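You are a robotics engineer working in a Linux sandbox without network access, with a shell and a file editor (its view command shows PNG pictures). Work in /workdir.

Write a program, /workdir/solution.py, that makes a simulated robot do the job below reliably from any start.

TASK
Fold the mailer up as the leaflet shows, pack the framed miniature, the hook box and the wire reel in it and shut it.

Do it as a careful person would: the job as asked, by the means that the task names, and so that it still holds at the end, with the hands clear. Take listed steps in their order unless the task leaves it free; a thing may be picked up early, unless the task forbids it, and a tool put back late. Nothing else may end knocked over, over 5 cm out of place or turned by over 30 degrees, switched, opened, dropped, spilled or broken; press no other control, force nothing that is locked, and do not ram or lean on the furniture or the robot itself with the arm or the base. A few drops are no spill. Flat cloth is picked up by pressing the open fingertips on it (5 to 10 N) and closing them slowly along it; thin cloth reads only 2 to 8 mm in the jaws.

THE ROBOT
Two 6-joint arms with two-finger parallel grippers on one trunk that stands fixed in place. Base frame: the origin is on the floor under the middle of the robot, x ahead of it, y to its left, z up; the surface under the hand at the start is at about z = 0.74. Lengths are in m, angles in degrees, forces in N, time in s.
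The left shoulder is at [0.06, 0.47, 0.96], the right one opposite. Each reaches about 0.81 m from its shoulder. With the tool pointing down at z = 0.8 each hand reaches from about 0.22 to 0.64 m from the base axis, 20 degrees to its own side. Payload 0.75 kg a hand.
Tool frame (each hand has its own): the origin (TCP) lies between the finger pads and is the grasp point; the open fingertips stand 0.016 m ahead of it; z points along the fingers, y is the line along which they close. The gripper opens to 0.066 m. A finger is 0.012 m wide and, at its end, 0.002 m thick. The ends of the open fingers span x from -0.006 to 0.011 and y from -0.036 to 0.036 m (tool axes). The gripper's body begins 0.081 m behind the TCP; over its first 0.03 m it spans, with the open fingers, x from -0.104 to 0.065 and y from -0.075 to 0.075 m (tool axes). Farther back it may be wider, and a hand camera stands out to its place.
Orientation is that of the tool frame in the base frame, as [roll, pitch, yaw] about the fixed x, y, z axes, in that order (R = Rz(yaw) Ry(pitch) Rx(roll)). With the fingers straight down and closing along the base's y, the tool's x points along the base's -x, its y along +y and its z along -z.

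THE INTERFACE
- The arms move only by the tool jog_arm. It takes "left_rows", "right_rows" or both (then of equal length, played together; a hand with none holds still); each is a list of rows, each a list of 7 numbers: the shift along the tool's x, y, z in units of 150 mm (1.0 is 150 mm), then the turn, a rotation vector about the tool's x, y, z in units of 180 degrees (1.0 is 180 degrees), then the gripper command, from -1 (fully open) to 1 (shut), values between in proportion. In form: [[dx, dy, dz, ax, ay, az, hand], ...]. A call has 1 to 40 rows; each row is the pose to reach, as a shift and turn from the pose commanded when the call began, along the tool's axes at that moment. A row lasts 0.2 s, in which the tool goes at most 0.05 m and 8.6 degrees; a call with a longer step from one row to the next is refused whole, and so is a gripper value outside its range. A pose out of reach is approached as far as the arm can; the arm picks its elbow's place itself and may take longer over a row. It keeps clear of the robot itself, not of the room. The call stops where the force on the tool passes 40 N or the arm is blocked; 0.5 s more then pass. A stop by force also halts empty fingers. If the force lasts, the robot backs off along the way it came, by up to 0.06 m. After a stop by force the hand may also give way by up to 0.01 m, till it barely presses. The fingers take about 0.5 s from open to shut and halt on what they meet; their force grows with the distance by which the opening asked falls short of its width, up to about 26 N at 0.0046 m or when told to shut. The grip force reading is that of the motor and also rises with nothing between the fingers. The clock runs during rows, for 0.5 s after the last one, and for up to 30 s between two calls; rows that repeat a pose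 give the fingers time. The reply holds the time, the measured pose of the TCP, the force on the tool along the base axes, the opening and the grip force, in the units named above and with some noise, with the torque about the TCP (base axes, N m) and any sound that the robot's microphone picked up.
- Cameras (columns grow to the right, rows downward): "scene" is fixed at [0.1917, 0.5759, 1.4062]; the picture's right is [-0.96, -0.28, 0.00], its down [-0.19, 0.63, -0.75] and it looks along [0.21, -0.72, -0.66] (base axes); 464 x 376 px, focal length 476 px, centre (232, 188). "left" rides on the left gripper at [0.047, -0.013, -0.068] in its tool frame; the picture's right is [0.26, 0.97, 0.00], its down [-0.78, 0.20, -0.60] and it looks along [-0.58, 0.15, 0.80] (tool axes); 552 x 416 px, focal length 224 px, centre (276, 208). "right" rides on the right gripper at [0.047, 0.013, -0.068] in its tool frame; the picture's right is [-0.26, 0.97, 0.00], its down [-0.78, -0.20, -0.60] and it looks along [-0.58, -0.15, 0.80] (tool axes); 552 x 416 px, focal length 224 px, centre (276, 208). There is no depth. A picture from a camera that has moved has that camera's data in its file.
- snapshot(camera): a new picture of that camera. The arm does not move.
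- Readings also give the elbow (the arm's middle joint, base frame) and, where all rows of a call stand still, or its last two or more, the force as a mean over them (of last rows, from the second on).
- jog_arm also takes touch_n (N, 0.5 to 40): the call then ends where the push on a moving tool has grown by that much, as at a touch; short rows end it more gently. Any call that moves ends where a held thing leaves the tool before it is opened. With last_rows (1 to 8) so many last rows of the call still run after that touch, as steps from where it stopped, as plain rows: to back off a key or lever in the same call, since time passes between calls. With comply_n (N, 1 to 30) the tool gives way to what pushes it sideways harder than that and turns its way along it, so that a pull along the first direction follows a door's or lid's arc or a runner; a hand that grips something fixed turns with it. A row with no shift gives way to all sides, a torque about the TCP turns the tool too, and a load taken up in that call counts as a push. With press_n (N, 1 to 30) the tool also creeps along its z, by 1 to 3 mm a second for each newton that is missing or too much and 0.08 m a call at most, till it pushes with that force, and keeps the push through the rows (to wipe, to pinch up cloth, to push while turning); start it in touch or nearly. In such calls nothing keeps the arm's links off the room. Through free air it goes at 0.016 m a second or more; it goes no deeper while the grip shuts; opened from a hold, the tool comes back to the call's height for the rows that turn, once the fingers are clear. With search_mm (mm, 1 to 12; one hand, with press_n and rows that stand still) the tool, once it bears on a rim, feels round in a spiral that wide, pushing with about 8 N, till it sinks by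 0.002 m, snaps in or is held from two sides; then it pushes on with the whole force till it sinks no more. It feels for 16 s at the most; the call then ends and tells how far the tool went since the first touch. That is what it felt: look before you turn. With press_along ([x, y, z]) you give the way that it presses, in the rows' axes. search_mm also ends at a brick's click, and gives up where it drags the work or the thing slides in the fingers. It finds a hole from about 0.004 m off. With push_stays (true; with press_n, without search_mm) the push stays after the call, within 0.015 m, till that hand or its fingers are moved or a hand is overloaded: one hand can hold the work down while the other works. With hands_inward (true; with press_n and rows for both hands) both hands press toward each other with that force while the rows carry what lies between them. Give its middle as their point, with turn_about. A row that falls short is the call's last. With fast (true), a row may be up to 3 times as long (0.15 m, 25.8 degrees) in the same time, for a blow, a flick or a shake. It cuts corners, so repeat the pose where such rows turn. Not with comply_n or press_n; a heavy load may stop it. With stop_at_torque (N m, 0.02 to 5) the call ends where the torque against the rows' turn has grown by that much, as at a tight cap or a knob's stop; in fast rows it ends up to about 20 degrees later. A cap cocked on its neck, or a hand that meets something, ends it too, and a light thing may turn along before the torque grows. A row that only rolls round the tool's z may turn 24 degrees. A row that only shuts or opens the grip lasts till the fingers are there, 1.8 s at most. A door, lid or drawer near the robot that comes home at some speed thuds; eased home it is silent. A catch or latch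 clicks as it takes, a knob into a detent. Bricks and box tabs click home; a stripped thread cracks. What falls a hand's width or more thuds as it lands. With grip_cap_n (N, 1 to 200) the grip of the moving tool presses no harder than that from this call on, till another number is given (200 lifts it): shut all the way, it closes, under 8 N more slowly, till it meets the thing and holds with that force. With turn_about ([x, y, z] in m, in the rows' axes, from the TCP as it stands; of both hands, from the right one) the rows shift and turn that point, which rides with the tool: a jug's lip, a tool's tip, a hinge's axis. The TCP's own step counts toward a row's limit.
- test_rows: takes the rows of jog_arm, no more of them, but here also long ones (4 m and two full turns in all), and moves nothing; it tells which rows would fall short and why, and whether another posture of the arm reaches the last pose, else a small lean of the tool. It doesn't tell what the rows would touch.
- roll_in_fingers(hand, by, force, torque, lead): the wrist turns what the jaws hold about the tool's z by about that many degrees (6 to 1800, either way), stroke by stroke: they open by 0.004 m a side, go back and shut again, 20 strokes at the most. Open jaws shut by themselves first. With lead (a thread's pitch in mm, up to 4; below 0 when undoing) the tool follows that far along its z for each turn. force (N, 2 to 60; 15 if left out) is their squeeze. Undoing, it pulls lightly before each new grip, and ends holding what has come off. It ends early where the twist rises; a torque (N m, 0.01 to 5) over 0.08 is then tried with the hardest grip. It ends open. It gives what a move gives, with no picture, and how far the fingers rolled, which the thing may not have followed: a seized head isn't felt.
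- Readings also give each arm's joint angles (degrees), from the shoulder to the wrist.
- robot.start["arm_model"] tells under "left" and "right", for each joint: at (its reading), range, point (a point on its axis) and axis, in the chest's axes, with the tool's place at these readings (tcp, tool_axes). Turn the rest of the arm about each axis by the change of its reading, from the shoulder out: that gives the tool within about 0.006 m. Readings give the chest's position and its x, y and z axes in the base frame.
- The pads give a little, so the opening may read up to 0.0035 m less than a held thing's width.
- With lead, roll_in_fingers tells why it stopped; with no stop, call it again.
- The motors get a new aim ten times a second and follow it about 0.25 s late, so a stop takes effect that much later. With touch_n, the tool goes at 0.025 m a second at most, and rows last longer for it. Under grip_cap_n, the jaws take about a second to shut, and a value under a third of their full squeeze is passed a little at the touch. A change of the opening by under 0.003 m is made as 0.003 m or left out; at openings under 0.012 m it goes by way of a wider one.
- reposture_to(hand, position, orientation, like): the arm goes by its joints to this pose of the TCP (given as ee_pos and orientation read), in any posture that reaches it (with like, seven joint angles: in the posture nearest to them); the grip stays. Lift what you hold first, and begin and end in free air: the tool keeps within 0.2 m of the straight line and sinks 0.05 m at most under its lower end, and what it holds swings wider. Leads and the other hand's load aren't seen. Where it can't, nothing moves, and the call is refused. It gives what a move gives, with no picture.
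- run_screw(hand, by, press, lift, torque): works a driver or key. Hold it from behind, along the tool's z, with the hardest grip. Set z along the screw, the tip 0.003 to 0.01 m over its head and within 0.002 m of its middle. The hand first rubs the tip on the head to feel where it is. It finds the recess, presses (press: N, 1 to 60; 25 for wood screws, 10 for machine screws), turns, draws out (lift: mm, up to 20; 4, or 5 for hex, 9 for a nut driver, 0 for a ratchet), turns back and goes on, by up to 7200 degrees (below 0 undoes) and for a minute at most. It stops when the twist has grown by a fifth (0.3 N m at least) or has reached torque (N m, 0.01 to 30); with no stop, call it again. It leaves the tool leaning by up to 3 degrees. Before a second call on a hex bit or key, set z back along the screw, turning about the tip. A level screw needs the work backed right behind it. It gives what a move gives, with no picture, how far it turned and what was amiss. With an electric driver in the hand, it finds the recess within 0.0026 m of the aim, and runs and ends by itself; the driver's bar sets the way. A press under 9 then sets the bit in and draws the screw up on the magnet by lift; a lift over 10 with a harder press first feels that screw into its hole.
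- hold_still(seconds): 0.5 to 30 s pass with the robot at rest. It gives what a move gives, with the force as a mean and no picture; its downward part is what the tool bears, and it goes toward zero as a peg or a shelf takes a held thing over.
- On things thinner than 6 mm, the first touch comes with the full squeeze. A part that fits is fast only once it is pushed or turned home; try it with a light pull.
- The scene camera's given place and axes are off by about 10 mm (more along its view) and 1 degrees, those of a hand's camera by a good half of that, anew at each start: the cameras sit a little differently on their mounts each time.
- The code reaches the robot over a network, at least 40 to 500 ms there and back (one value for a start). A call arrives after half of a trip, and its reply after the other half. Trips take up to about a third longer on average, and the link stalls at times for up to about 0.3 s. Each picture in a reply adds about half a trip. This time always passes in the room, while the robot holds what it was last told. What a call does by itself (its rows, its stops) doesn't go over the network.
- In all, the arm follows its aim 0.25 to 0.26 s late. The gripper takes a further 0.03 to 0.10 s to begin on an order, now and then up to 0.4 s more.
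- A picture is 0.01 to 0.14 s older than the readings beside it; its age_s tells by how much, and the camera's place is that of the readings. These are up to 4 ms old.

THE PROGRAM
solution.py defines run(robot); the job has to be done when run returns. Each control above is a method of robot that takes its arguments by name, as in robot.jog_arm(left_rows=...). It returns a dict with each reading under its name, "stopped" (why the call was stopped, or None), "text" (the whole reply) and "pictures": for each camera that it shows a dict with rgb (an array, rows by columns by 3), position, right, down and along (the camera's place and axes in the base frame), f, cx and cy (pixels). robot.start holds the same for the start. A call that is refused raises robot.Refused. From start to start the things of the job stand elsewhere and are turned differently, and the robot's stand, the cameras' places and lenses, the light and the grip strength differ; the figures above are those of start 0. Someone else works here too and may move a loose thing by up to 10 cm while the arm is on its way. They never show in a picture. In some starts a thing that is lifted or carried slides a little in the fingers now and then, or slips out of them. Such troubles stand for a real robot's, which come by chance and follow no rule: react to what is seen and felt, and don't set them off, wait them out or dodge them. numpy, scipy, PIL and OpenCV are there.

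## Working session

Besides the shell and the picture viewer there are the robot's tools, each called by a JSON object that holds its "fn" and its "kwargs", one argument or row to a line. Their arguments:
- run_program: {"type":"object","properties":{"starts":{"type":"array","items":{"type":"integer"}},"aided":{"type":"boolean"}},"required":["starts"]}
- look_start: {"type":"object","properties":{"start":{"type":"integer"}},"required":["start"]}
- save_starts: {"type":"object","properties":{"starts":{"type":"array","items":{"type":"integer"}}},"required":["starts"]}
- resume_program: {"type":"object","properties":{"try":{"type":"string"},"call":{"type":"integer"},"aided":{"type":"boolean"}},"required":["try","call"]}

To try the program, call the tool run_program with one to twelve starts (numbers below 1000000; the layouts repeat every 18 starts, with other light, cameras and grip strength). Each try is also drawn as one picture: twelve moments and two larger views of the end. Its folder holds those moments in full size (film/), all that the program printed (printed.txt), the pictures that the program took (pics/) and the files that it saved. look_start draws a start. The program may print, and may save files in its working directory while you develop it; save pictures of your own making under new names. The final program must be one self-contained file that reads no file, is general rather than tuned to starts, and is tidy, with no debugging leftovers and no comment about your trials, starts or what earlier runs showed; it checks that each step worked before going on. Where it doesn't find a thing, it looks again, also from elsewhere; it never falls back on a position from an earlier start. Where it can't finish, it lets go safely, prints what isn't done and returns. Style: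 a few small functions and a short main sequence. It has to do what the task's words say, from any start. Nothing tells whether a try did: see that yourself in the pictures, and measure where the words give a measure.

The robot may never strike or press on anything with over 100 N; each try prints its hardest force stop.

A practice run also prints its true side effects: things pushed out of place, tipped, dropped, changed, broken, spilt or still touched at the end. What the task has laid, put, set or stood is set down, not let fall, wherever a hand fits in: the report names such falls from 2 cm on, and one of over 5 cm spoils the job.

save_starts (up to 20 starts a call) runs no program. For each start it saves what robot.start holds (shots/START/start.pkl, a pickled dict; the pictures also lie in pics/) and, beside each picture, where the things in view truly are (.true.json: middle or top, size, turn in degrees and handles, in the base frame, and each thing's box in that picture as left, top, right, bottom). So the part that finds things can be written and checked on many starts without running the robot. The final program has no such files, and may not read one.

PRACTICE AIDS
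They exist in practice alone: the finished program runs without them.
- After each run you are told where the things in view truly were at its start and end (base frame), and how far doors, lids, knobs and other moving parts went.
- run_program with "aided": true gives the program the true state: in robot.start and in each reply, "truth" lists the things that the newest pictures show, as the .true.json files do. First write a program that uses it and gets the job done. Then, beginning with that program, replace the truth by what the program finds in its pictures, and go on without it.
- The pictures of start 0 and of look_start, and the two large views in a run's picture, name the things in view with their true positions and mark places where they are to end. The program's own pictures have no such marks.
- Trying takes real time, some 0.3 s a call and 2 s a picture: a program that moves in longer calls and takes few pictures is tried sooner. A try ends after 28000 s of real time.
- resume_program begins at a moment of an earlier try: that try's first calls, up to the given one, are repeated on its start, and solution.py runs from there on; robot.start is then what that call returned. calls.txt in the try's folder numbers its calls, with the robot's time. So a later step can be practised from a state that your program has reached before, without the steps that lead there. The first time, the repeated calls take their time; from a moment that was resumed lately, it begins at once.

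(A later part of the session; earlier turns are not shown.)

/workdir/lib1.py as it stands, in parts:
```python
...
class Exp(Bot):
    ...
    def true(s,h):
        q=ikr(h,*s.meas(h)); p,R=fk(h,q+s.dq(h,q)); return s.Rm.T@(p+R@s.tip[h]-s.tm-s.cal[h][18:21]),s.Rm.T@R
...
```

```bash
cd /workdir; cat lib0.py kin.py model.py lib1.py lib2.py
```

```text
import numpy as np, cv2, pickle
from scipy.spatial.transform import Rotation as Rot, Slerp
np.set_printoptions(precision=4, suppress=True, linewidth=160)
def rpy(o): return Rot.from_euler('xyz', o, degrees=True).as_matrix()
def to_rpy(R): return Rot.from_matrix(R).as_euler('xyz', degrees=True)
def rot(ax, deg):
    ax=np.asarray(ax,float); return Rot.from_rotvec(ax/np.linalg.norm(ax)*np.radians(deg)).as_matrix()
DOWN=np.diag([-1.,1,-1])
X,Y,Z=np.eye(3)
LOG=[]
class Bot:
    def __init__(s, robot):
        s.r=robot; s.last=robot.start
        s.cmd={h:s.meas(h) for h in ('left','right')}
        s.grip={'left':-1.,'right':-1.}
    def meas(s,h): return np.array(s.last[h+'_ee_pos']), rpy(s.last[h+'_orientation'])
    def path(s,h,way,step=0.03,turn=7.):
        p,R=s.cmd[h]; g=s.grip[h]; out=[]
        for w in way:
            p1=np.array(w[0],float); R1=w[1]; g=w[2] if len(w)>2 and w[2] is not None else g
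            rv=Rot.from_matrix(R.T@R1).as_rotvec()
            n=max(1,int(np.ceil(max(np.linalg.norm(p1-p)/step,np.degrees(np.linalg.norm(rv))/turn))))
            for i in range(1,n+1): out.append((p+(p1-p)*i/n, R@Rot.from_rotvec(rv*i/n).as_matrix(), g))
            p,R=p1,R1
        return out
    def go(s,left=None,right=None,step=0.03,turn=7.,**kw):
        P={h:s.path(h,w,step,turn) for h,w in (('left',left),('right',right)) if w}
        n=max(len(v) for v in P.values())
        for h in P: P[h]+= [P[h][-1]]*(n-len(P[h]))
        for k in range(0,n,40):
            a={}
            for h in P:
                p0,R0=s.cmd[h]
                a[h+'_rows']=[[*map(float,R0.T@(p-p0)/0.15),*map(float,Rot.from_matrix(R0.T@R).as_rotvec()/np.pi),float(g)] for p,R,g in P[h][k:k+40]]
            s.last=s.r.jog_arm(**a,**kw)
            for h in P:
                p,R,g=P[h][k:k+40][-1]; s.cmd[h]=(p,R); s.grip[h]=g
            LOG.append(({h:s.cmd[h] for h in s.cmd},{k:v for k,v in s.last.items() if k!='pictures'}))
            if s.last['stopped']:
                print('STOP',s.last['stopped'])
                for h in P: s.cmd[h]=s.meas(h)
                break
        return s.last
    def rep(s,h,p,R,**kw):
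        s.last=s.r.reposture_to(hand=h,position=[float(v) for v in p],orientation=[float(v) for v in to_rpy(R)],**kw)
        s.cmd[h]=(np.array(p,float),R); return s.last
    def err(s,h):
        p,R=s.meas(h); p0,R0=s.cmd[h]
        return (p-p0)*1000, np.degrees(Rot.from_matrix(R@R0.T).as_rotvec())
SHOULDER={'left':np.array([0.06,0.47,0.96]),'right':np.array([0.06,-0.47,0.96])}
UPPER,FORE,HAND,KINK=0.3059,0.3,0.1997,np.radians(11.31)
def _ry(a): c,s=np.cos(a),np.sin(a); return np.array([[c,0,s],[0,1,0],[-s,0,c]])
def _rz(a): c,s=np.cos(a),np.sin(a); return np.array([[c,-s,0],[s,c,0],[0,0,1]])
def fk(h,q):
    R=_rz(q[0]); Rf=R@_ry(q[1]+q[2]); Rt=Rf@_rz(q[3])@_ry(q[4])@_rz(q[5])
    return SHOULDER[h]+UPPER*(R@_ry(q[1]+KINK))[:,2]+FORE*Rf[:,2]+HAND*Rt[:,2],Rt
def ikr(h,p,R):
    w=np.asarray(p)-HAND*R[:,2]-SHOULDER[h]; d=min(np.linalg.norm(w),UPPER+FORE-1e-6)
    t=np.arctan2(np.hypot(w[0],w[1]),w[2]); q0=np.arctan2(w[1],w[0])
    ua=t-np.arccos((UPPER**2+d*d-FORE**2)/(2*UPPER*d)); fa=t+np.arccos((FORE**2+d*d-UPPER**2)/(2*FORE*d))
    M=(_rz(q0)@_ry(fa)).T@R
    return np.array([q0,ua-KINK,fa-ua+KINK,np.arctan2(M[1,2],M[0,2]),np.arccos(np.clip(M[2,2],-1,1)),np.arctan2(M[2,1],-M[2,0])])
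def ik(h,p,R): return np.degrees(ikr(h,p,R))
def loads(h,q):
    """gravity torque on each joint"""
    R=_rz(q[0]); Rf=R@_ry(q[1]+q[2]); Rw=Rf@_rz(q[3]); Rt=Rw@_ry(q[4])@_rz(q[5])
    el=UPPER*(R@_ry(q[1]+KINK))[:,2]; wr=el+FORE*Rf[:,2]
    m=np.array([0.79,0.73,0.115,0.6]); c=np.array([0.68*el,el+0.19*Rf[:,2],wr+0.047*Rt[:,2],wr+0.105*Rt[:,2]-0.02*Rt[:,0]])
    tq=lambda k,o,a:np.cross((m[k:,None]*(c[k:]-o)).sum(0),[0,0,-9.81])@a
    return np.array([0,tq(0,0*el,R[:,1]),tq(1,el,R[:,1]),tq(2,wr,Rf[:,2]),tq(2,wr,Rw[:,1]),tq(3,wr,Rt[:,2])])
def jacobian(h,q,at):
    R=_rz(q[0]); Rf=R@_ry(q[1]+q[2]); Rw=Rf@_rz(q[3]); Rt=Rw@_ry(q[4])
    el=SHOULDER[h]+UPPER*(R@_ry(q[1]+KINK))[:,2]; wr=el+FORE*Rf[:,2]
    return np.array([np.r_[np.cross(a,at-o),a] for a,o in ((Z,SHOULDER[h]),(R[:,1],SHOULDER[h]),(R[:,1],el),(Rf[:,2],wr),(Rw[:,1],wr),(Rt[:,2],wr))]).T
TABLE=0.74; CARD=0.003
def _mirror(half): return half+[(x,-y) for x,y in half[::-1]]
def _panels():
    """name: (parent, point on the hinge, hinge axis, outline), in mm in the flat blank; x toward the lid, y to the left"""
    P={'base':(None,(0,0),(0,0),_mirror([(-54,103.2),(54,103.2)])),
       'front':('base',(-54,0),(0,1),_mirror([(-116.5,100),(-54,100)])),
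       'back':('base',(54,0),(0,-1),_mirror([(54,100),(117.6,100)])),
       'lid':('back',(117.6,0),(0,-1),_mirror([(117.6,92),(222,92)])),
       'tuck':('lid',(222,0),(0,-1),_mirror([(222,89),(261,89),(270,86.6),(276.6,80),(279,71)]))}
    for side,s in (('L',1),('R',-1)):
        ear=[(56,100),(56,144),(60,148),(100,148),(113,124),(114.5,100)]
        for name,parent,y,pts in (
            ('outer','base',103.2,[(-54.5,103.2),(-54.5,166.3),(54.5,166.3),(54.5,103.2)]),
            ('top','outer'+side,166.3,[(-51,166.3),(-51,173.2),(51,173.2),(51,166.3)]),
            ('inner','top'+side,173.2,[(-51,173.2),(-48,234),(48,234),(51,173.2)]),
            ('fear','front',100,[(-x,y) for x,y in ear]),('bear','back',100,ear),
            ('wing','lid',92,[(118,92),(122,105),(130,117),(145,132),(165,146),(196,146),(214,92)])):
            P[name+side]=(parent,(0,s*y),(s,0),[(x,s*y) for x,y in pts])
    out={}
    for n,(parent,at,axis,pts) in P.items():
        q=np.array(pts,float)/1000
        if np.sum(q[:,0]*np.roll(q[:,1],-1)-q[:,1]*np.roll(q[:,0],-1))<0: q=q[::-1]
        out[n]=(parent,np.array([*at,0])/1000,np.array([*axis,0.]),np.c_[q,np.zeros(len(q))])
    return out
PANELS=_panels()
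def frames(ang):
    F={}
    for n,(parent,at,axis,_) in PANELS.items():
        if parent is None: F[n]=(np.eye(3),np.zeros(3)); continue
        R=cv2.Rodrigues(axis*np.radians(ang.get(n,0.)))[0]; Rp,tp=F[parent]
        F[n]=(Rp@R,tp+Rp@(at-R@at))
    return F
def unit(v): v=np.array(v,float); return v/np.linalg.norm(v)
def aim(z,y):
    """tool axes with the fingers along z, closing as nearly as may be along y"""
    z=unit(z); x=unit(np.cross(y,z)); return np.c_[x,np.cross(z,x),z]
def dirn(az,el): 
    az,el=np.radians([az,el]); return np.array([np.cos(az)*np.cos(el),np.sin(az)*np.cos(el),-np.sin(el)])
SHORT={'mailer front wall':'front','mailer back wall':'back','mailer lid':'lid','mailer tuck flap':'tuck'}
for sd,s_ in (('left','L'),('right','R')):
    for a_,b_ in (('outer wall','outer'),('wall top','top'),('inner wall','inner'),('front ear','fear'),('back ear','bear'),('lid wing','wing')): SHORT[f'mailer {sd} {a_}']=b_+s_
class Exp(Bot):
    def __init__(s,robot,start,M,state=None):
        super().__init__(robot); s.cal={h:np.array(CAL[start,h]) for h in ('left','right')}; s.Rm,s.tm=rot(Z,M[2]),np.array([M[0],M[1],TABLE])
        s.grip={h:float(np.clip(1-2*s.last[h+'_width']/0.066,-1,1)) for h in ('left','right')}
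        s.tip={h:np.array([0.003,0,0.016]) for h in ('left','right')}
    def dq(s,h,q):
        d=s.cal[h][:6].copy(); d[1:]+=s.cal[h][13:18]*loads(h,q)[1:]; return d
    def true(s,h):
        q=ikr(h,*s.meas(h)); p,R=fk(h,q+s.dq(h,q)); return s.Rm.T@(p+R@s.tip[h]-s.tm-s.cal[h][18:21]),s.Rm.T@R
    def tocmd(s,h,p,R):
        R=s.Rm@R; p=s.Rm@(np.array(p,float)/1000)+s.tm+s.cal[h][18:21]-R@s.tip[h]; q=ikr(h,p,R); qd=np.degrees(q)
        if qd[1]>69 or qd[2]<13 or not 10<qd[4]<124 or abs(qd[5])>170 or abs(qd[3])>170: print('LIMIT',h,qd.round())
        return fk(h,q-s.dq(h,q))
    def mv(s,L=None,R=None,tag='',**kw):
        a={h:[(*s.tocmd(h,w[0],w[1]),w[2] if len(w)>2 else None) for w in way] for h,way in (('left',L),('right',R)) if way}
        r=s.go(**a,**kw)
        if 'reach' in r['text']: print([l for l in r['text'].split('\n') if 'reach' in l])
        if tag: s.say(tag,list(a))
        return r
    def say(s,tag,hands=('left','right')):
        r=s.last
        print(tag,*[f"{h[0].upper()} {(s.true(h)[0]*1000).round(1)} F{(s.Rm.T@r[h+'_ft_force']).round(0)} w{r[h+'_width']*1000:.1f}" for h in hands],s.angles(r),*[l for l in r['text'].split('\n') if 'sound' in l or 'hear' in l or 'click' in l])
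    def angles(s,r):
        T={t['name']:t for t in r.get('truth',[])}; o=' '.join(f"{SHORT[n]}={T[n]['now']:.0f}" for n in SHORT if n in T and abs(T[n]['now'])>0.6)
        if 'mailer' in T:
            m=T['mailer']; o+=f" M{(s.Rm.T@(m['centre']-s.tm)*1000).round().astype(int).tolist()} {m['yaw']+90-to_rpy(s.Rm)[2]:.0f} t{m['tilt']}"
        return o
    def snap(s,*cams):
        for c in cams: r=s.r.snapshot(camera=c)
        print('   snap',cams,s.angles(r)); return r
    def at(s,h): return s.true(h)[0]*1000
    def mv1(s,h,way,**kw): return s.mv(**{h[0].upper():way},**kw)
    def fine(s,h,p,R,n=2,tag=''):
        """returns the command offset that puts the tip there"""
        p=np.array(p,float); off=np.zeros(3)
        for i in range(n+1):
            s.mv1(h,[(p+off,R)]); e=p-s.at(h)
            if np.linalg.norm(e)<1 or i==n: break
            off+=e
        if tag: s.say(tag+str(off.round(1)),[h])
        return off
    def M(s):
        m=[t for t in s.last['truth'] if t['name']=='mailer']
        return (s.Rm.T@(m[0]['centre']-s.tm)*1000)*[1,1,0] if m else np.zeros(3)
GIVE=np.radians([0.6,0.2,0.27,0.9,0.55,1.0])
HANDS=('left','right'); SIDE={'left':1,'right':-1}
class Arm:
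    def __init__(s,h,reading,cal):
        s.h,s.cal,s.grip=h,np.array(cal),float(np.clip(1-2*reading[h+'_width']/0.066,-1,1))
        s.band=s.bias=np.zeros(6); s.read(reading); s.sync(); s.cmd=s.seen
    def read(s,r):
        s.seen=np.array(r[s.h+'_ee_pos']),rpy(r[s.h+'_orientation']); s.q=ikr(s.h,*s.seen); s.force=np.array(r[s.h+'_ft_force']); s.width=r[s.h+'_width']
    def sync(s): s.aim=s.goal=s.q; s.push=np.zeros(3); s.way=np.zeros(6); s.cmd=s.order(s.q)
    def order(s,q):
        t=loads(s.h,q)
        sag=np.array([0,.2,-.25,0,-.05,0])+t*[0,.129,.245,.7,.45,0]; band=np.array([.28,.11,.3,.15,.17,.27])+abs(t)*[0,.09,.065,0,0,0]
        return fk(s.h,q+np.radians(s.way*band-sag))
    def dq(s,q):
        d=s.cal[:6].copy(); d[1:]+=s.cal[13:18]*loads(s.h,q)[1:]; return d
    def pose(s,q):
        p,R=fk(s.h,q+s.dq(q)); return p-s.cal[18:21],R
    def joints(s,p,R):
        q=ikr(s.h,p+s.cal[18:21],R); return q-s.dq(q)
class Exp2:
    def __init__(s,robot,start,M):
        s.r=robot; s.last=robot.start; s.A={h:Arm(h,s.last,CAL[start,h]) for h in HANDS}
        s.Rm,s.tm=rot(Z,M[2]),np.array([M[0],M[1],TABLE]); s.tip={h:np.array([0.003,0,0.016]) for h in HANDS}; s.log=[]; s.known={}; s.told={}; s.where=M; s.trace=[]; s.stage=''
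        s.states=[]; old=[x for x in STATES if x[0]<=s.last['clock']+0.05]
        if old:
            _,A,s.Rm,s.tm,s.tip,s.known,s.where=old[-1]; s.told=dict(s.known)
            for h in HANDS: s.A[h].__dict__.update(A[h]); s.A[h].read(s.last)
        else:
            for h in HANDS: s.resync(h)
    def take(s,r):
        s.last=r
        for l in r['text'].split('\n'):
            if not l.startswith(('stops so far','clock','left_','right_','chest','left joints','right joints')) and l.strip(): print('   !',l)
        for a in s.A.values(): a.read(r)
        return r
    def local(s,h,q):
        p,R=s.A[h].pose(q); return s.Rm.T@(p+R@s.tip[h]-s.tm)*1000,s.Rm.T@R
    def at(s,h): return s.local(h,s.A[h].q)[0]
    def joints(s,h,p,R,F=np.zeros(3)):
        R=s.Rm@R; p=s.Rm@np.array(p,float)/1000+s.tm; q=s.A[h].joints(p-R@s.tip[h],R)
        return q+GIVE*(jacobian(h,q,p)[:3].T@s.Rm@F)
    def mv(s,L=None,R=None,tag='',step=25,turn=6,learn=False,xtag='',free=False,**kw):
        W={h:w for h,w in zip(HANDS,(L,R)) if w}; n=max(map(len,W.values())); rows={h:[] for h in W}
        cur={h:(*s.local(h,s.A[h].goal),s.A[h].grip,s.A[h].push) for h in W}
        for k in range(n):
            seg={}
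            for h in W:
                w=W[h][min(k,len(W[h])-1)]; p,Rr,g,F=cur[h]; p1=np.array(w[0],float); R1=Rr if len(w)<2 or w[1] is None else w[1]; g=w[2] if len(w)>2 and w[2] is not None else g; F1=np.array(w[3],float) if len(w)>3 else np.zeros(3)
                seg[h]=(p,p1-p,Rr,Rot.from_matrix(Rr.T@R1).as_rotvec(),g,F,F1-F); cur[h]=(p1,R1,g,F1)
            m=max(1,*[int(np.ceil(max((np.linalg.norm(v[1])+np.linalg.norm(v[3])*40)/step,np.linalg.norm(v[6])/3,np.degrees(np.linalg.norm(v[3]))/turn)-1e-3)) for v in seg.values()])
            if k in (free if isinstance(free,tuple) else (0,) if free else ()):
                Q={h:(s.joints(h,p,Rr),s.joints(h,*cur[h][:2])) for h,(p,d,Rr,*_) in seg.items()}
                m=max(m,*[int(np.degrees(abs(b-a).sum())/7)+1 for a,b in Q.values()])
                for h,(a,b) in Q.items(): rows[h]+=[(a+(b-a)*i/m,seg[h][4]) for i in range(1,m+1)]
                continue
            for h,(p,d,Rr,rv,g,F,dF) in seg.items():
                rows[h]+=[(s.joints(h,p+d*i/m,Rr@Rot.from_rotvec(rv*i/m).as_matrix(),F+dF*i/m),g) for i in range(1,m+1)]
        for h in W:
            s.A[h].goal=s.joints(h,*cur[h][:2]); s.A[h].push=cur[h][3]
            Q=np.degrees([q for q,g in rows[h]]); bad=(Q[:,1]>69)|(Q[:,2]<13)|(Q[:,4]<8)|(Q[:,4]>124)|(abs(Q[:,5])>170)|(abs(Q[:,3])>170)
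            if bad.any(): print('LIMIT',h,Q[bad][-1].round())
        k=0
        while k<len(rows[h]):
            args={}
            for h in W:
                a=s.A[h]; p0,R0=a.cmd; args[h+'_rows']=[]
                for q,g in rows[h][k:k+40]:
                    a.way=np.clip(a.way+(q-a.aim)/np.radians(0.04),-1,1); a.aim,a.grip=q,g
                    a.cmd=p,Rr=a.order(q)
                    args[h+'_rows'].append([*map(float,R0.T@(p-p0)/0.15),*map(float,Rot.from_matrix(R0.T@Rr).as_rotvec()/np.pi),float(g)])
            r=s.take(s.r.jog_arm(**args,**kw))
            s.note(tag or xtag,r,{h:rows[h][k:k+40] for h in W})
            if r['stopped']:
                for h in W: s.A[h].cmd=s.A[h].seen
                if 'left the tool' in r['stopped']: k+=int(r['stopped'].split('row ')[1].split()[0])-1; continue
                for h in W: s.A[h].aim=s.A[h].goal=s.A[h].q; s.A[h].push=np.zeros(3)
                break
            if 'reach' in r['text']:
                for h in W: s.resync(h)
                break
            k+=40
        for h in W: s.log.append((h,s.A[h].aim,s.A[h].way.copy(),s.A[h].q,s.A[h].band.copy(),s.A[h].bias.copy(),learn))
        if tag: s.say(tag,list(W))
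        return r
    def resync(s,h):
        a=s.A[h]; a.sync()
        try: s.take(s.r.reposture_to(hand=h,position=a.cmd[0].tolist(),orientation=to_rpy(a.cmd[1]).tolist()))
        except s.r.Refused: print('no resync',h)
    def note(s,tag,r,rows):
        for t in r.get('truth',[]):
            if t['name'] in SHORT: s.known[SHORT[t['name']]]=t['now']
            if t['name']=='mailer': s.where=(*t['centre'][:2],t['yaw']+90)
        s.trace.append((tag or s.stage,r['clock'],dict(s.known),s.where,{h:[(*s.A[h].pose(q),33*(1-g)) for q,g in rows.get(h,[])[:-1]]+[(*s.A[h].pose(s.A[h].q),s.A[h].width*1000)] for h in HANDS}))
        pickle.dump(s.trace,open('trace.pkl','wb'))
        s.states.append(pickle.loads(pickle.dumps((r['clock'],{h:s.A[h].__dict__ for h in HANDS},s.Rm,s.tm,s.tip,s.known,s.where)))); pickle.dump(s.states,open('states.pkl','wb'))
    def refit(s):
        s.note('',s.last,{}); s.Rm,s.tm=rot(Z,s.where[2]),np.array([*s.where[:2],TABLE])
    def mv1(s,h,way,**kw): return s.mv(**{h[0].upper():way},**kw)
    def say(s,tag,hands=HANDS):
        r=s.last
        print(tag,*[f"{h[0].upper()}{s.at(h).round(1).tolist()} e{(s.at(h)-s.local(h,s.A[h].goal)[0]).round().astype(int).tolist()} F{(s.Rm.T@s.A[h].force).round().astype(int).tolist()} w{s.A[h].width*1000:.0f}".replace(', ',',') for h in hands],s.angles(r))
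    def angles(s,r):
        T={t['name']:t for t in r.get('truth',[])}; o=' '.join(f"{SHORT[n]}={T[n]['now']:.0f}" for n in SHORT if n in T and abs(T[n]['now']-s.told.get(n,0))>0.9); s.told.update({n:T[n]['now'] for n in SHORT if n in T and abs(T[n]['now']-s.told.get(n,0))>0.9})
        if 'mailer' in T:
            m=T['mailer']; d=(s.Rm.T@(m['centre']-s.tm)*1000).round().astype(int); y=round(m['yaw']+90-to_rpy(s.Rm)[2])
            if abs(d).max()>1 or y or m['tilt']: o+=f" M{d.tolist()} {y} t{m['tilt']}".replace(', ',',')
        return o
    def snap(s,*cams):
        for c in cams: r=s.r.snapshot(camera=c)
        s.last=dict(s.last,truth=r.get('truth',[])); s.note('',s.last,{}); print('   snap',s.angles(r)); return r
    def wait(s,t): return s.take(s.r.hold_still(seconds=t))
    def M(s):
        m=[t for t in s.last['truth'] if t['name']=='mailer']
        return (s.Rm.T@(m[0]['centre']-s.tm)*1000)*[1,1,0] if m else np.zeros(3)
def pol(r,a): return r*np.cos(np.radians(a)),r*np.sin(np.radians(a))
def V(*a): return np.array(a,float)
def gripcmd(w): return float(np.clip(1-2*w/66,-1,1))
```

```bash
cd /workdir; cat ops.py e18.py e19.py
```

```text
NAME={1:'left',-1:'right'}; LR={1:'L',-1:'R'}
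MID=np.array([0.003,0,0.016])
def ang(b,n): return b.known.get(n,np.nan)
def hold(b,s,p=(-2,10),az=75,el=65,F=17,up=120,y=Y):
    b.stage='hold'; b.refit(); h=NAME[s]; b.tip[h]=MID; R=aim(dirn(-az*s,el),y); p=V(p[0],p[1]*s,3)
    b.mv1(h,[(p+Z*up,R,1),(p+Z*12,R)],free=True); b.mv1(h,[(p,R),(p,R,1,(0,0,-F))],step=5)
def away(b,s,to=(-30,200,170)):
    b.stage='away'; h=NAME[s]; b.tip[h]=MID; p,R=b.local(h,b.A[h].goal)
    b.mv1(h,[(p,R),(V(p[0],p[1],130),R),(V(*to)*[1,s,1],aim(dirn(-75*s,65),Y),-1)],free=(2,))
class Flap:
    """a flap lying flat: hinge point H, outward direction u; the hand closes along c (= +-u)"""
    def __init__(s,b,side,H,u,c):
        b.refit(); s.b,s.h,s.H,s.u,s.c=b,NAME[side],V(*H,0),V(*u,0),V(*c,0); b.tip[s.h]=MID+[0,0.033*(s.u@s.c),0]
    def at(s,r,z): return s.H+s.u*r+Z*z
    def R(s,el): return aim(-s.u*np.cos(np.radians(el))-Z*np.sin(np.radians(el)),s.c)
    def lift(s,r,F=7,top=40,dwell=3):
        b,h,P,R=s.b,s.h,s.at,s.R(75); b.stage='lift'
        b.mv1(h,[(P(r+6,100),R,-1),(P(r+6,8),R)],free=True)
        b.mv1(h,[(P(r+6,0),R),(P(r+5,0),R,-1,(0,0,-4)),(P(r,0),R,-1,-s.u*F-4*Z)],step=3)
        b.mv1(h,[(P(*pol(r,a)),R,-1,s.H-P(*pol(F,a))) for a in (top/4,top*5/8,top)],step=4); b.wait(dwell); b.say('lifted',[h])
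        R2=s.R(58); y,z=pol(r,top)
        b.mv1(h,[(P(y+6,z),R),(P(r+10,15),R2),(P(r+8,1),R2)],step=6,tag='rest')
        b.mv1(h,[(P(r-8,1),R2)],step=4)
    def arc(s,r,a):
        y,z=pol(r,a); n=pol(1.5,a-90); w=np.interp(a,[70,110],[66,30]); R=s.R(np.interp(a,[45,100],[58,90]))
        return s.at(y+n[0],1.5+z+n[1])+R[:,1]*(s.u@s.c)*(33-w/2),R,gripcmd(w)
    def fold(s,r,top,dwell=6):
        b,h=s.b,s.h; b.stage='fold'
        b.mv1(h,[s.arc(r,a) for a in np.linspace(15,top,10)],step=8); b.wait(dwell); b.say('folded',[h])
        b.mv1(h,[s.arc(r,a) for a in np.linspace(top,top*0.5,6)[1:]]+[(s.arc(r,top*0.5)[0]+Z*40,None)],step=10,tag='rest')
def fold_ear(b,s,x,top=158):
    f=Flap(b,s,(x,100*s),(0,s),(0,1)); f.lift(48); f.fold(36,top)
def ear_pose(s,e,a,t,up=0):
    R=rot(Y,t)@DOWN; u,z=pol(45,a+38); return V(e*(54+u),100*s,1.5+z)-R[:,2]*up,R
def raise_wall(b,s,e,a0,a1,t0,dwell=5,keep=False):
    h=NAME[s]; b.tip[h]=np.array([0.003,0,0.008]); b.refit(); b.stage='wall'
    P=lambda a,up=0:ear_pose(s,e,a,t0-e*(a-a0),up)
    b.mv1(h,[(*P(a0,60),gripcmd(36)),P(a0)],step=12); b.mv1(h,[(*P(a0),gripcmd(10))]); b.mv1(h,[(*P(a0),1)])
    b.mv1(h,[P(a) for a in np.linspace(a0,a1,8)[1:]],step=6); b.wait(dwell); b.say('wall',[h])
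    if keep: return
    b.mv1(h,[P(a) for a in np.linspace(a1,a1*.6,4)[1:]],step=6)
    b.mv1(h,[(*P(a1*.6),gripcmd(30))]); b.mv1(h,[P(a1*.6,60)],tag='wall rest')
def shift(b,s,d,F=6):
    h=NAME[s]; b.stage='shift'; p,R=b.local(h,b.A[h].goal)
    b.mv1(h,[(p,R,1,(0,0,-F)),(p+V(*d,0),R,1,V(*unit(d)*F*0.5,-F)),(p+V(*d,0),R,1,(0,0,-F))],step=6,tag='shift'); b.refit()

def pinch(b,s,a,t):
    h=NAME[s]; b.tip[h]=np.array([0.003,0,0.008]); b.refit(); b.stage='pinch'; P=lambda up=0:ear_pose(s,1,a,t,up)
    b.mv1(h,[(*P(60),gripcmd(36)),P()],step=12); b.mv1(h,[(*P(),gripcmd(10))]); b.mv1(h,[(*P(),1)])
def up(b,s,z=130):
    h=NAME[s]; p,R=b.local(h,b.A[h].goal); b.mv1(h,[(p,R),(V(p[0],p[1],z),R)])
def reverse_fold(b,top=62):
    pinch(b,-1,0,15); up(b,1)
    hold(b,1,(-95,45),az=90,el=75,y=-Y); b.stage='swing'
    p0,R0=ear_pose(-1,1,0,15); c=V(-54,0,1.5); P=lambda t:(c+rot(Y,-t)@(p0-c),rot(Y,-t)@R0)
    b.mv(R=[P(t) for t in np.linspace(0,top,9)[1:]],step=8); b.wait(5); b.say('swung')
    b.mv(R=[P(t) for t in np.linspace(top,top*.5,5)[1:]],step=8,tag='half')
    p,R=b.local('left',b.A['left'].goal); b.mv(L=[(p,R),(p+(-20,40,110),R)])
    b.mv(R=[P(t) for t in np.linspace(top*.5,0,5)[1:]],step=8,tag='flat')
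    b.mv(R=[(p0,R0,gripcmd(30))]); b.mv(R=[ear_pose(-1,1,0,15,60)])
def front_wall(b,top=157):
    f=Flap(b,-1,(-54,-50),(-1,0),(-1,0)); b.stage='front'; a0=ang(b,'front')
    def arc(a):
        y,z=pol(50,a); n=pol(1.5,a-90); w=np.interp(a,[60,100],[66,30]); R=rot(X,np.interp(a,[60,120],[0,20]))@f.R(np.interp(a,[60,110],[76,90]))
        return f.at(y+n[0],1.5+z+n[1])+R[:,1]*(33-w/2),R,gripcmd(w)
    p,R,_=arc(a0-14)
    b.mv(R=[(p+(-10,0,90),R,-1),(p+(-10,0,3),R)]); b.mv(R=[arc(a) for a in np.linspace(a0-14,top,12)],step=8); b.wait(6); b.say('over')
    b.mv(R=[arc(a) for a in np.linspace(top,75,6)[1:]]+[(arc(75)[0]+Z*40,None)],step=10,tag='rest')

def front_ear(b,s,top=158):
    h=NAME[s]; b.tip[h]=MID; b.refit(); b.stage='front ear'; R=aim(dirn(-75*s,82),Y)
    def P(a,z=36):
        u,v=V(*pol(34,a))+pol(12,a-90); return V(-62+v,s*(100+u),z),R,1
    b.mv1(h,[P(-15,120),P(-15)],free=True); b.mv1(h,[P(a) for a in np.linspace(0,top,12)],step=8); b.wait(6); b.say('ear',[h])
    b.mv1(h,[P(a) for a in np.linspace(top,75,6)[1:]]+[P(75,120)],step=10,tag='rest')
def chain(o,T,c,co=45):
    """contact points (outward, up) on the inner wall, c from its hinge, and on the outer wall"""
    e=lambda r,a:V(*pol(r,a)); H=V(103.2,1.5)
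    return H+e(63.1,o)+e(6.9,o+T*.52)+e(c,o+T)+e(1.5,o+T-90),H+e(co,o)+e(1.5,o-90)
def side_R(s,tilt,lean=0): return rot(Y,-lean)@aim(dirn(-90*s,90-tilt),Y)
def side_lift(b,s,x=-2,top=62,F=6):
    h=NAME[s]; f=Flap(b,s,(x,169*s),(0,s),(0,1)); P,R,r=f.at,f.R(75),65; b.stage='side lift'
    b.mv1(h,[(P(r+6,100),R,-1),(P(r+6,8),R)],free=True)
    b.mv1(h,[(P(r+6,0),R),(P(r+5,0),R,-1,(0,0,-4)),(P(r,0),R,-1,-f.u*F-4*Z)],step=3)
    b.mv1(h,[(P(*pol(r-a/30,a)),R,-1,f.H-P(*pol(F,a))) for a in np.linspace(0,top,6)[1:]],step=4); b.wait(3); b.say('lifted',[h])
    b.mv1(h,[(P(*pol(r+8,a)),R) for a in (top,top*.6,top*.3)]+[(P(r+8,3),f.R(60))],step=6,tag='rest')
def side_up(b,s,x=-2):
    h=NAME[s]; b.refit(); b.stage='side up'
    Q=lambda y,z,tilt,lean:(V(x,y*s,z),side_R(s,tilt,lean),-1)
    W=[(222,8,30,0),(208,27,28,0),(188,46,25,0),(150,68,16,8),(115,84,8,21),(82,82,4,24)]
    b.mv1(h,[Q(*w) for w in W],step=8)
    b.wait(4); b.say('up',[h]); b.mv1(h,[Q(*w) for w in W[-2:2:-1]]+[Q(175,95,5,20),Q(180,140,0,20)],step=10,tag='rest')
def side_roll(b,s,x=-2,n=99):
    h=NAME[s]; b.tip[h]=MID; b.refit(); b.stage='roll'; R=side_R(s,0,24)
    P=lambda y,z,w:(V(x,(y+w/2)*s,z),R,gripcmd(w))
    W=[(185,130,66),(180,80,66),(100,82,66),(75,72,66),(68,55,60),(74,38,42),(82,27,28),(90,22,17),(94,20,11)]
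    b.mv1(h,[P(*w) for w in W[:2]])
    for w in W[2:n]: b.mv1(h,[P(*w)],step=6,tag=str(w))

def grip_front(b,s,a=80,y=55,F=10):
    h=NAME[s]; b.tip[h]=np.array([0.003,0,0.008]); b.refit(); b.stage='grip front'
    R=rot(Y,a-90)@aim(dirn(-90*s,72),X*s); x,z=pol(48,a); p=V(-54-x,y*s,z+1.5)
    b.mv1(h,[(p-R[:,2]*80,R,gripcmd(40)),(p,R)],free=True,step=15); b.mv1(h,[(p,R,gripcmd(10))]); b.mv1(h,[(p,R,1)]); b.mv1(h,[(p,R,1,(0,0,-F))],tag='gripped')
def ungrip(b,s,d=80):
    h=NAME[s]; p,R=b.local(h,b.A[h].goal); b.mv1(h,[(p,R)]); b.mv1(h,[(p,R,gripcmd(36))]); b.mv1(h,[(p-R[:,2]*d,R)],step=15)
def knee(b,s,x=-2,F=(5,12)):
    h=NAME[s]; b.tip[h]=MID; b.refit(); b.stage='knee'; R=rot(Y,-18)@aim(dirn(-90*s,85),X*s)
    P=lambda y,z,f=(0,0):(V(x,y*s,z),R,1,V(0,-f[0]*s,-f[1]))
    b.mv1(h,[P(185,130),P(175,55)],free=True)
    b.mv1(h,[P(*w) for w in ((106,77),(103,73),(102,68,(4,6)),(100,66.5,(8,10)),(99,66.5,(10,14)),(99,66.5,(10,19)))],step=4,tag='press')
    b.wait(5); b.say('knee',[h]); b.mv1(h,[P(100,72),P(135,80),P(175,75),P(185,130)],step=12,tag='rest')
def roll2(b,s,x=-2):
    h=NAME[s]; b.tip[h]=MID; b.refit(); b.stage='roll'
    def P(y,z,w,tilt):
        R=side_R(s,tilt,24); return V(x,y*s,z)-R[:,1]*s*w/2,R,gripcmd(w)
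    b.mv1(h,[P(240,110,66,20),P(235,46,66,20)],free=True)
    for w in [(177,54,66,20),(137,50,66,20),(120,50,56,20),(104,51,46,20),(104,43,40,14),(104,32,36,6),(105,18,34,0),(105,19,26,0),(105,21,18,0),(105,22,12,0),(105,22,4,0),(105,22,11,0),(105,17,11,0)]:
        b.mv1(h,[P(*w)],step=6,tag=str(w))
def run(robot):
    b=Exp2(robot,2,(0.348,-0.009,4.0)); look=lambda:b.snap('scene','left','right')
    away(b,1); hold(b,-1,(-2,25)); look()
    fold_ear(b,1,80); side_lift(b,1,F=7); away(b,1); away(b,-1)
    hold(b,1,(-2,25)); look()
    fold_ear(b,-1,80); side_lift(b,-1,F=7); away(b,-1); look()
    reverse_fold(b); away(b,-1)
    hold(b,1,(30,15)); look()
    front_wall(b); away(b,-1); look()
    away(b,1); grip_front(b,1)
    front_ear(b,-1); away(b,-1); ungrip(b,1); away(b,1)
    grip_front(b,-1); look()
    front_ear(b,1); away(b,1); ungrip(b,-1); away(b,-1)
    hold(b,1,(0,45),az=38,el=73,y=-Y); look()
    raise_wall(b,-1,1,0,62,14); raise_wall(b,-1,1,ang(b,'back'),88,18,keep=True)
    away(b,1); look()
    Q=lambda y,z:(V(-2,y,z),side_R(1,30),-1); b.tip['left']=MID+[0,0.033,0]; b.mv(L=[Q(245,80),Q(243,3)],free=True)
    side_up(b,1); b.snap('scene','left')
    side_roll(b,1); b.snap('scene','left')
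    p,R=b.local('left',b.A['left'].goal)
    r=b.mv(L=[(p,R,gripcmd(40))],tag='open'); b.wait(2); b.say('w')
    r=b.mv(L=[(p-R[:,2]*70,R)],tag='up'); b.snap('left','scene')
def run(robot):
    b=Exp2(robot,2,(0.348,-0.009,4.0)); look=lambda:b.snap('scene','left','right')
    b.refit(); R=aim(dirn(-90,80),X); b.tip['left']=MID
    b.mv(L=[(V(-80,70,120),R,1),(V(-80,70,52),R)],free=True); b.mv(L=[(V(-58,70,52),R)],step=6); b.mv(L=[(V(-80,70,52),R),(V(-80,70,120),R)],tag='front'); b.snap('left')
    Q=lambda y,z:(V(-2,y,z),side_R(1,30),-1); b.tip['left']=MID+[0,0.033,0]; b.mv(L=[Q(245,100),Q(243,3)],free=True)
    side_up(b,1); knee(b,1); b.snap('left')
    roll2(b,1); b.snap('left')
    p,R=b.local('left',b.A['left'].goal)
    r=b.mv(L=[(p,R,gripcmd(40))],tag='open')
    r=b.mv(L=[(p-R[:,2]*70,R)],tag='up'); b.snap('left')
```

```bash
cd /workdir; ls runs | tail -12; ls runs/046_start2 runs/046_start2/film runs/046_start2/pics; cat runs/046_start2/printed.txt | cut -c1-250; cat runs/046_start2/calls.txt | tail -40 | cut -c1-200
```

```text
035_start2
036_start2
037_start2
038_start2
039_start2
040_start2
041_start2
042_start2
043_start2
044_start2
045_start2
046_start2
runs/046_start2:
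calls.txt
film
film.png
pics
printed.txt
solution.py
states.pkl
trace.pkl

runs/046_start2/film:
00_430s.png
01_430s.png
02_457s.png
03_457s.png
04_457s.png
05_485s.png
06_485s.png
07_511s.png
08_511s.png
09_511s.png
10_527s.png
11_527s.png

runs/046_start2/pics:
169_left.json
169_left.png
180_left.json
180_left.png
198_left.json
198_left.png
201_left.json
201_left.png
front L[-81.0,68.5,121.7] e[-1,-1,2] F[2,-1,-3] w0 front=87 back=88 fearL=91 topR=5 innerR=19 fearR=89 bearR=89 M[3,-1,1] -2 t0
   snap  M[3,-1,1] -2 t0
up L[-0.1,81.1,83.7] e[2,-1,2] F[-2,5,2] w66 outerL=81 topL=12 innerL=71
rest L[-2.2,179.4,140.3] e[0,-1,0] F[1,-1,-4] w66 topL=4 innerL=40
press L[-0.6,93.8,66.4] e[1,-5,0] F[6,0,14] w0 outerL=90 topL=82 bearL=93
knee L[-1.4,94.1,65.4] e[1,-5,-1] F[6,0,14] w0 topL=91
rest L[-1.2,184.1,130.5] e[1,-1,0] F[0,-1,-4] w0 topL=52 M[-1,0,1] 1 t0
   snap  M[-1,0,1] 1 t0
LIMIT left [ -47.   12.  137.   83.    3. -130.]
LIMIT left [ -52.   15.  129.   51.    7. -102.]
(177, 54, 66, 20) L[-6.9,146.0,65.0] e[0,0,1] F[-2,4,2] w66 outerL=59 topL=55
(137, 50, 66, 20) L[-6.2,106.1,61.4] e[0,0,1] F[-1,4,1] w66 outerL=70 topL=62 innerL=45
(120, 50, 56, 20) L[-5.6,94.2,58.7] e[0,0,0] F[-2,4,1] w56 outerL=74 innerL=46
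(104, 51, 46, 20) L[-4.6,83.4,58.6] e[1,1,0] F[-1,6,3] w46 outerL=90 topL=56 innerL=43
(104, 43, 40, 14) L[-2.9,85.5,48.2] e[1,1,1] F[-1,5,1] w40 outerL=86 topL=70 innerL=52 bearR=90 M[1,-4,1] 0 t0
(104, 32, 36, 6) L[-2.3,84.7,35.6] e[0,-1,2] F[-1,5,3] w34 outerL=90 topL=83 innerL=58 M[1,-4,1] 1 t0
(105, 18, 34, 0) L[-3.0,85.7,20.2] e[-1,-2,2] F[-2,3,3] w34 outerL=88 topL=87 innerL=66 fearL=89 bearL=89 M[1,-4,1] 1 t0
(105, 19, 26, 0) L[-3.0,89.7,19.4] e[-1,-2,0] F[2,-6,-4] w25 topL=92 innerL=71 M[1,-5,1] 1 t0
   ! stopped in row 1 (left hand): the held thing left the tool; the commanded pose is now the measured one
(105, 21, 18, 0) L[-0.0,94.4,27.0] e[2,-2,6] F[0,-2,1] w18 topL=74 innerL=94 bearR=89 M[3,-3,2] 0 t0
   ! stopped in row 1 (left hand): the held thing left the tool; the commanded pose is now the measured one
(105, 22, 12, 0) L[0.4,96.3,30.2] e[2,-3,8] F[0,-3,-4] w12 back=86 outerL=90 topL=69 innerL=109 M[4,-5,1] 0 t0
(105, 22, 4, 0) L[-0.6,98.2,30.5] e[1,-5,9] F[2,-5,0] w9  M[2,-3,2] -1 t0
(105, 22, 11, 0) L[0.1,96.3,31.3] e[2,-3,9] F[-2,4,2] w12 innerL=107 M[3,-4,2] 0 t0
(105, 17, 11, 0) L[0.7,94.2,29.4] e[3,-5,12] F[-1,5,6] w12 bearR=90 M[3,-6,2] 0 t0
   snap  M[3,-6,2] 0 t0
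open L[0.4,93.0,27.4] e[2,-6,10] F[-2,4,2] w40 outerL=88 topL=68 innerL=89 M[3,-6,2] 0 t0
up L[-29.0,96.4,89.4] e[1,-3,8] F[2,-5,-3] w40 outerL=52 topL=52 innerL=63 fearL=88 bearL=88 M[3,-5,2] 0 t0
   snap  M[3,-5,2] 0 t0
120 407.2 s jog_arm
121 408.5 s jog_arm
122 409.8 s jog_arm
123 415.2 s jog_arm
124 421.1 s hold_still
125 430.0 s jog_arm
126 433.1 s jog_arm
127 439.4 s jog_arm
128 441.1 s jog_arm
129 442.8 s jog_arm
130 443.2 s snapshot
131 449.9 s jog_arm
132 457.0 s jog_arm
133 461.9 s hold_still
134 466.6 s jog_arm
135 472.1 s jog_arm
136 479.1 s jog_arm
137 485.1 s hold_still
138 489.9 s jog_arm
139 490.4 s snapshot
140 497.1 s jog_arm
141 500.0 s jog_arm
142 502.3 s jog_arm
143 503.9 s jog_arm
144 505.3 s jog_arm
145 507.3 s jog_arm
146 509.1 s jog_arm
147 510.8 s jog_arm
148 512.4 s jog_arm
149 514.3 s jog_arm
150 515.5 s jog_arm
151 517.7 s jog_arm
152 518.8 s jog_arm
153 520.4 s jog_arm
154 522.1 s jog_arm
155 523.1 s jog_arm
156 523.6 s snapshot
157 525.1 s jog_arm
158 526.6 s jog_arm
159 527.0 s snapshot
```

```bash
cd /workdir; ls start0 start0/pics shots/2 shots/2/pics; python3 -c "
import json
d=json.load(open('shots/2/pics/000_scene.true.json'))
for t in (d if isinstance(d,list) else d.get('things',d)): print(t)
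" | cut -c1-420
```

```text
shots/2:
pics
start.pkl

shots/2/pics:
000_left.json
000_left.png
000_left.true.json
000_right.json
000_right.png
000_right.true.json
000_scene.json
000_scene.png
000_scene.true.json

start0:
pics

start0/pics:
000_left.json
000_left.png
000_right.json
000_right.png
000_scene.json
000_scene.png
{'name': 'mailer', 'centre': [0.348, -0.009, 0.741], 'size': [0.206, 0.108, 0.003], 'yaw': -86.0, 'tilt': 0, 'foot_top_z': [0.74, 0.743], 'box': [148, 204, 248, 293]}
{'name': 'framed miniature', 'centre': [0.528, 0.241, 0.748], 'size': [0.084, 0.058, 0.016], 'yaw': 60.0, 'tilt': 0, 'foot_top_z': [0.74, 0.756], 'box': [184, 129, 207, 157]}
{'name': 'mailer inside', 'top': [0.352, -0.008, 0.743], 'size': [0.162, 0.081], 'yaw': -86.0}
{'name': 'hook box', 'centre': [0.414, -0.351, 0.748], 'size': [0.055, 0.038, 0.017], 'yaw': -44.0, 'tilt': 0, 'foot_top_z': [0.74, 0.757], 'box': [320, 333, 349, 358]}
{'name': 'wire reel', 'centre': [0.52, -0.318, 0.748], 'size': [0.044, 0.044, 0.017], 'yaw': -110.0, 'tilt': 0, 'foot_top_z': [0.74, 0.757], 'box': [345, 287, 369, 311]}
{'name': 'mailer right inner wall', 'centre': [0.363, -0.212, 0.741], 'handles': [[0.364, -0.235, 0.741]], 'moves': 'turns', 'axis': [-1.0, -0.07, 0.0], 'pivot': [0.36, -0.181, 0.741], 'now': 0.0, 'shut_open': [90.0, 0.0], 'box': [235, 285, 268, 321]}
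{'name': 'mailer right wall top', 'centre': [0.36, -0.178, 0.741], 'moves': 'turns', 'axis': [-1.0, -0.07, 0.0], 'pivot': [0.36, -0.175, 0.741], 'now': 0.0, 'shut_open': [90.0, 0.0], 'box': [233, 281, 269, 316]}
{'name': 'mailer right outer wall', 'centre': [0.358, -0.143, 0.741], 'moves': 'turns', 'axis': [-1.0, -0.07, 0.0], 'pivot': [0.355, -0.112, 0.741], 'now': -0.0, 'shut_open': [90.0, 0.0], 'box': [210, 261, 269, 315]}
{'name': 'mailer right back ear', 'centre': [0.441, -0.126, 0.741], 'handles': [[0.438, -0.145, 0.741]], 'moves': 'turns', 'axis': [-1.0, -0.07, 0.0], 'pivot': [0.441, -0.102, 0.741], 'now': 0.0, 'shut_open': [90.0, 0.0], 'box': [247, 243, 274, 273]}
{'name': 'mailer right front ear', 'centre': [0.273, -0.138, 0.741], 'handles': [[0.278, -0.156, 0.741]], 'moves': 'turns', 'axis': [-1.0, -0.07, 0.0], 'pivot': [0.269, -0.114, 0.741], 'now': -0.0, 'shut_open': [90.0, 0.0], 'box': [187, 293, 223, 324]}
{'name': 'mailer left outer wall', 'centre': [0.339, 0.126, 0.741], 'moves': 'turns', 'axis': [1.0, 0.07, 0.0], 'pivot': [0.341, 0.094, 0.741], 'now': -0.0, 'shut_open': [90.0, 0.0], 'box': [131, 188, 185, 231]}
{'name': 'mailer left back ear', 'centre': [0.423, 0.121, 0.741], 'handles': [[0.418, 0.139, 0.741]], 'moves': 'turns', 'axis': [1.0, 0.07, 0.0], 'pivot': [0.427, 0.097, 0.741], 'now': 0.0, 'shut_open': [90.0, 0.0], 'box': [175, 182, 205, 204]}
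{'name': 'mailer right lid wing', 'centre': [0.525, -0.112, 0.741], 'handles': [[0.538, -0.134, 0.741]], 'moves': 'turns', 'axis': [-1.0, -0.07, 0.0], 'pivot': [0.522, -0.089, 0.741], 'now': 0.0, 'shut_open': [90.0, 0.0]}
{'name': 'mailer left wall top', 'centre': [0.336, 0.161, 0.741], 'moves': 'turns', 'axis': [1.0, 0.07, 0.0], 'pivot': [0.336, 0.157, 0.741], 'now': 0.0, 'shut_open': [90.0, 0.0], 'box': [131, 188, 167, 213]}
{'name': 'mailer back wall', 'centre': [0.434, -0.003, 0.741], 'moves': 'turns', 'axis': [0.07, -1.0, 0.0], 'pivot': [0.402, -0.005, 0.741], 'now': -0.0, 'shut_open': [90.0, 0.0], 'box': [186, 190, 267, 259]}
{'name': 'mailer left front ear', 'centre': [0.255, 0.109, 0.741], 'handles': [[0.258, 0.127, 0.741]], 'moves': 'turns', 'axis': [1.0, 0.07, 0.0], 'pivot': [0.255, 0.085, 0.741], 'now': -0.0, 'shut_open': [90.0, 0.0], 'box': [120, 220, 148, 248]}
```

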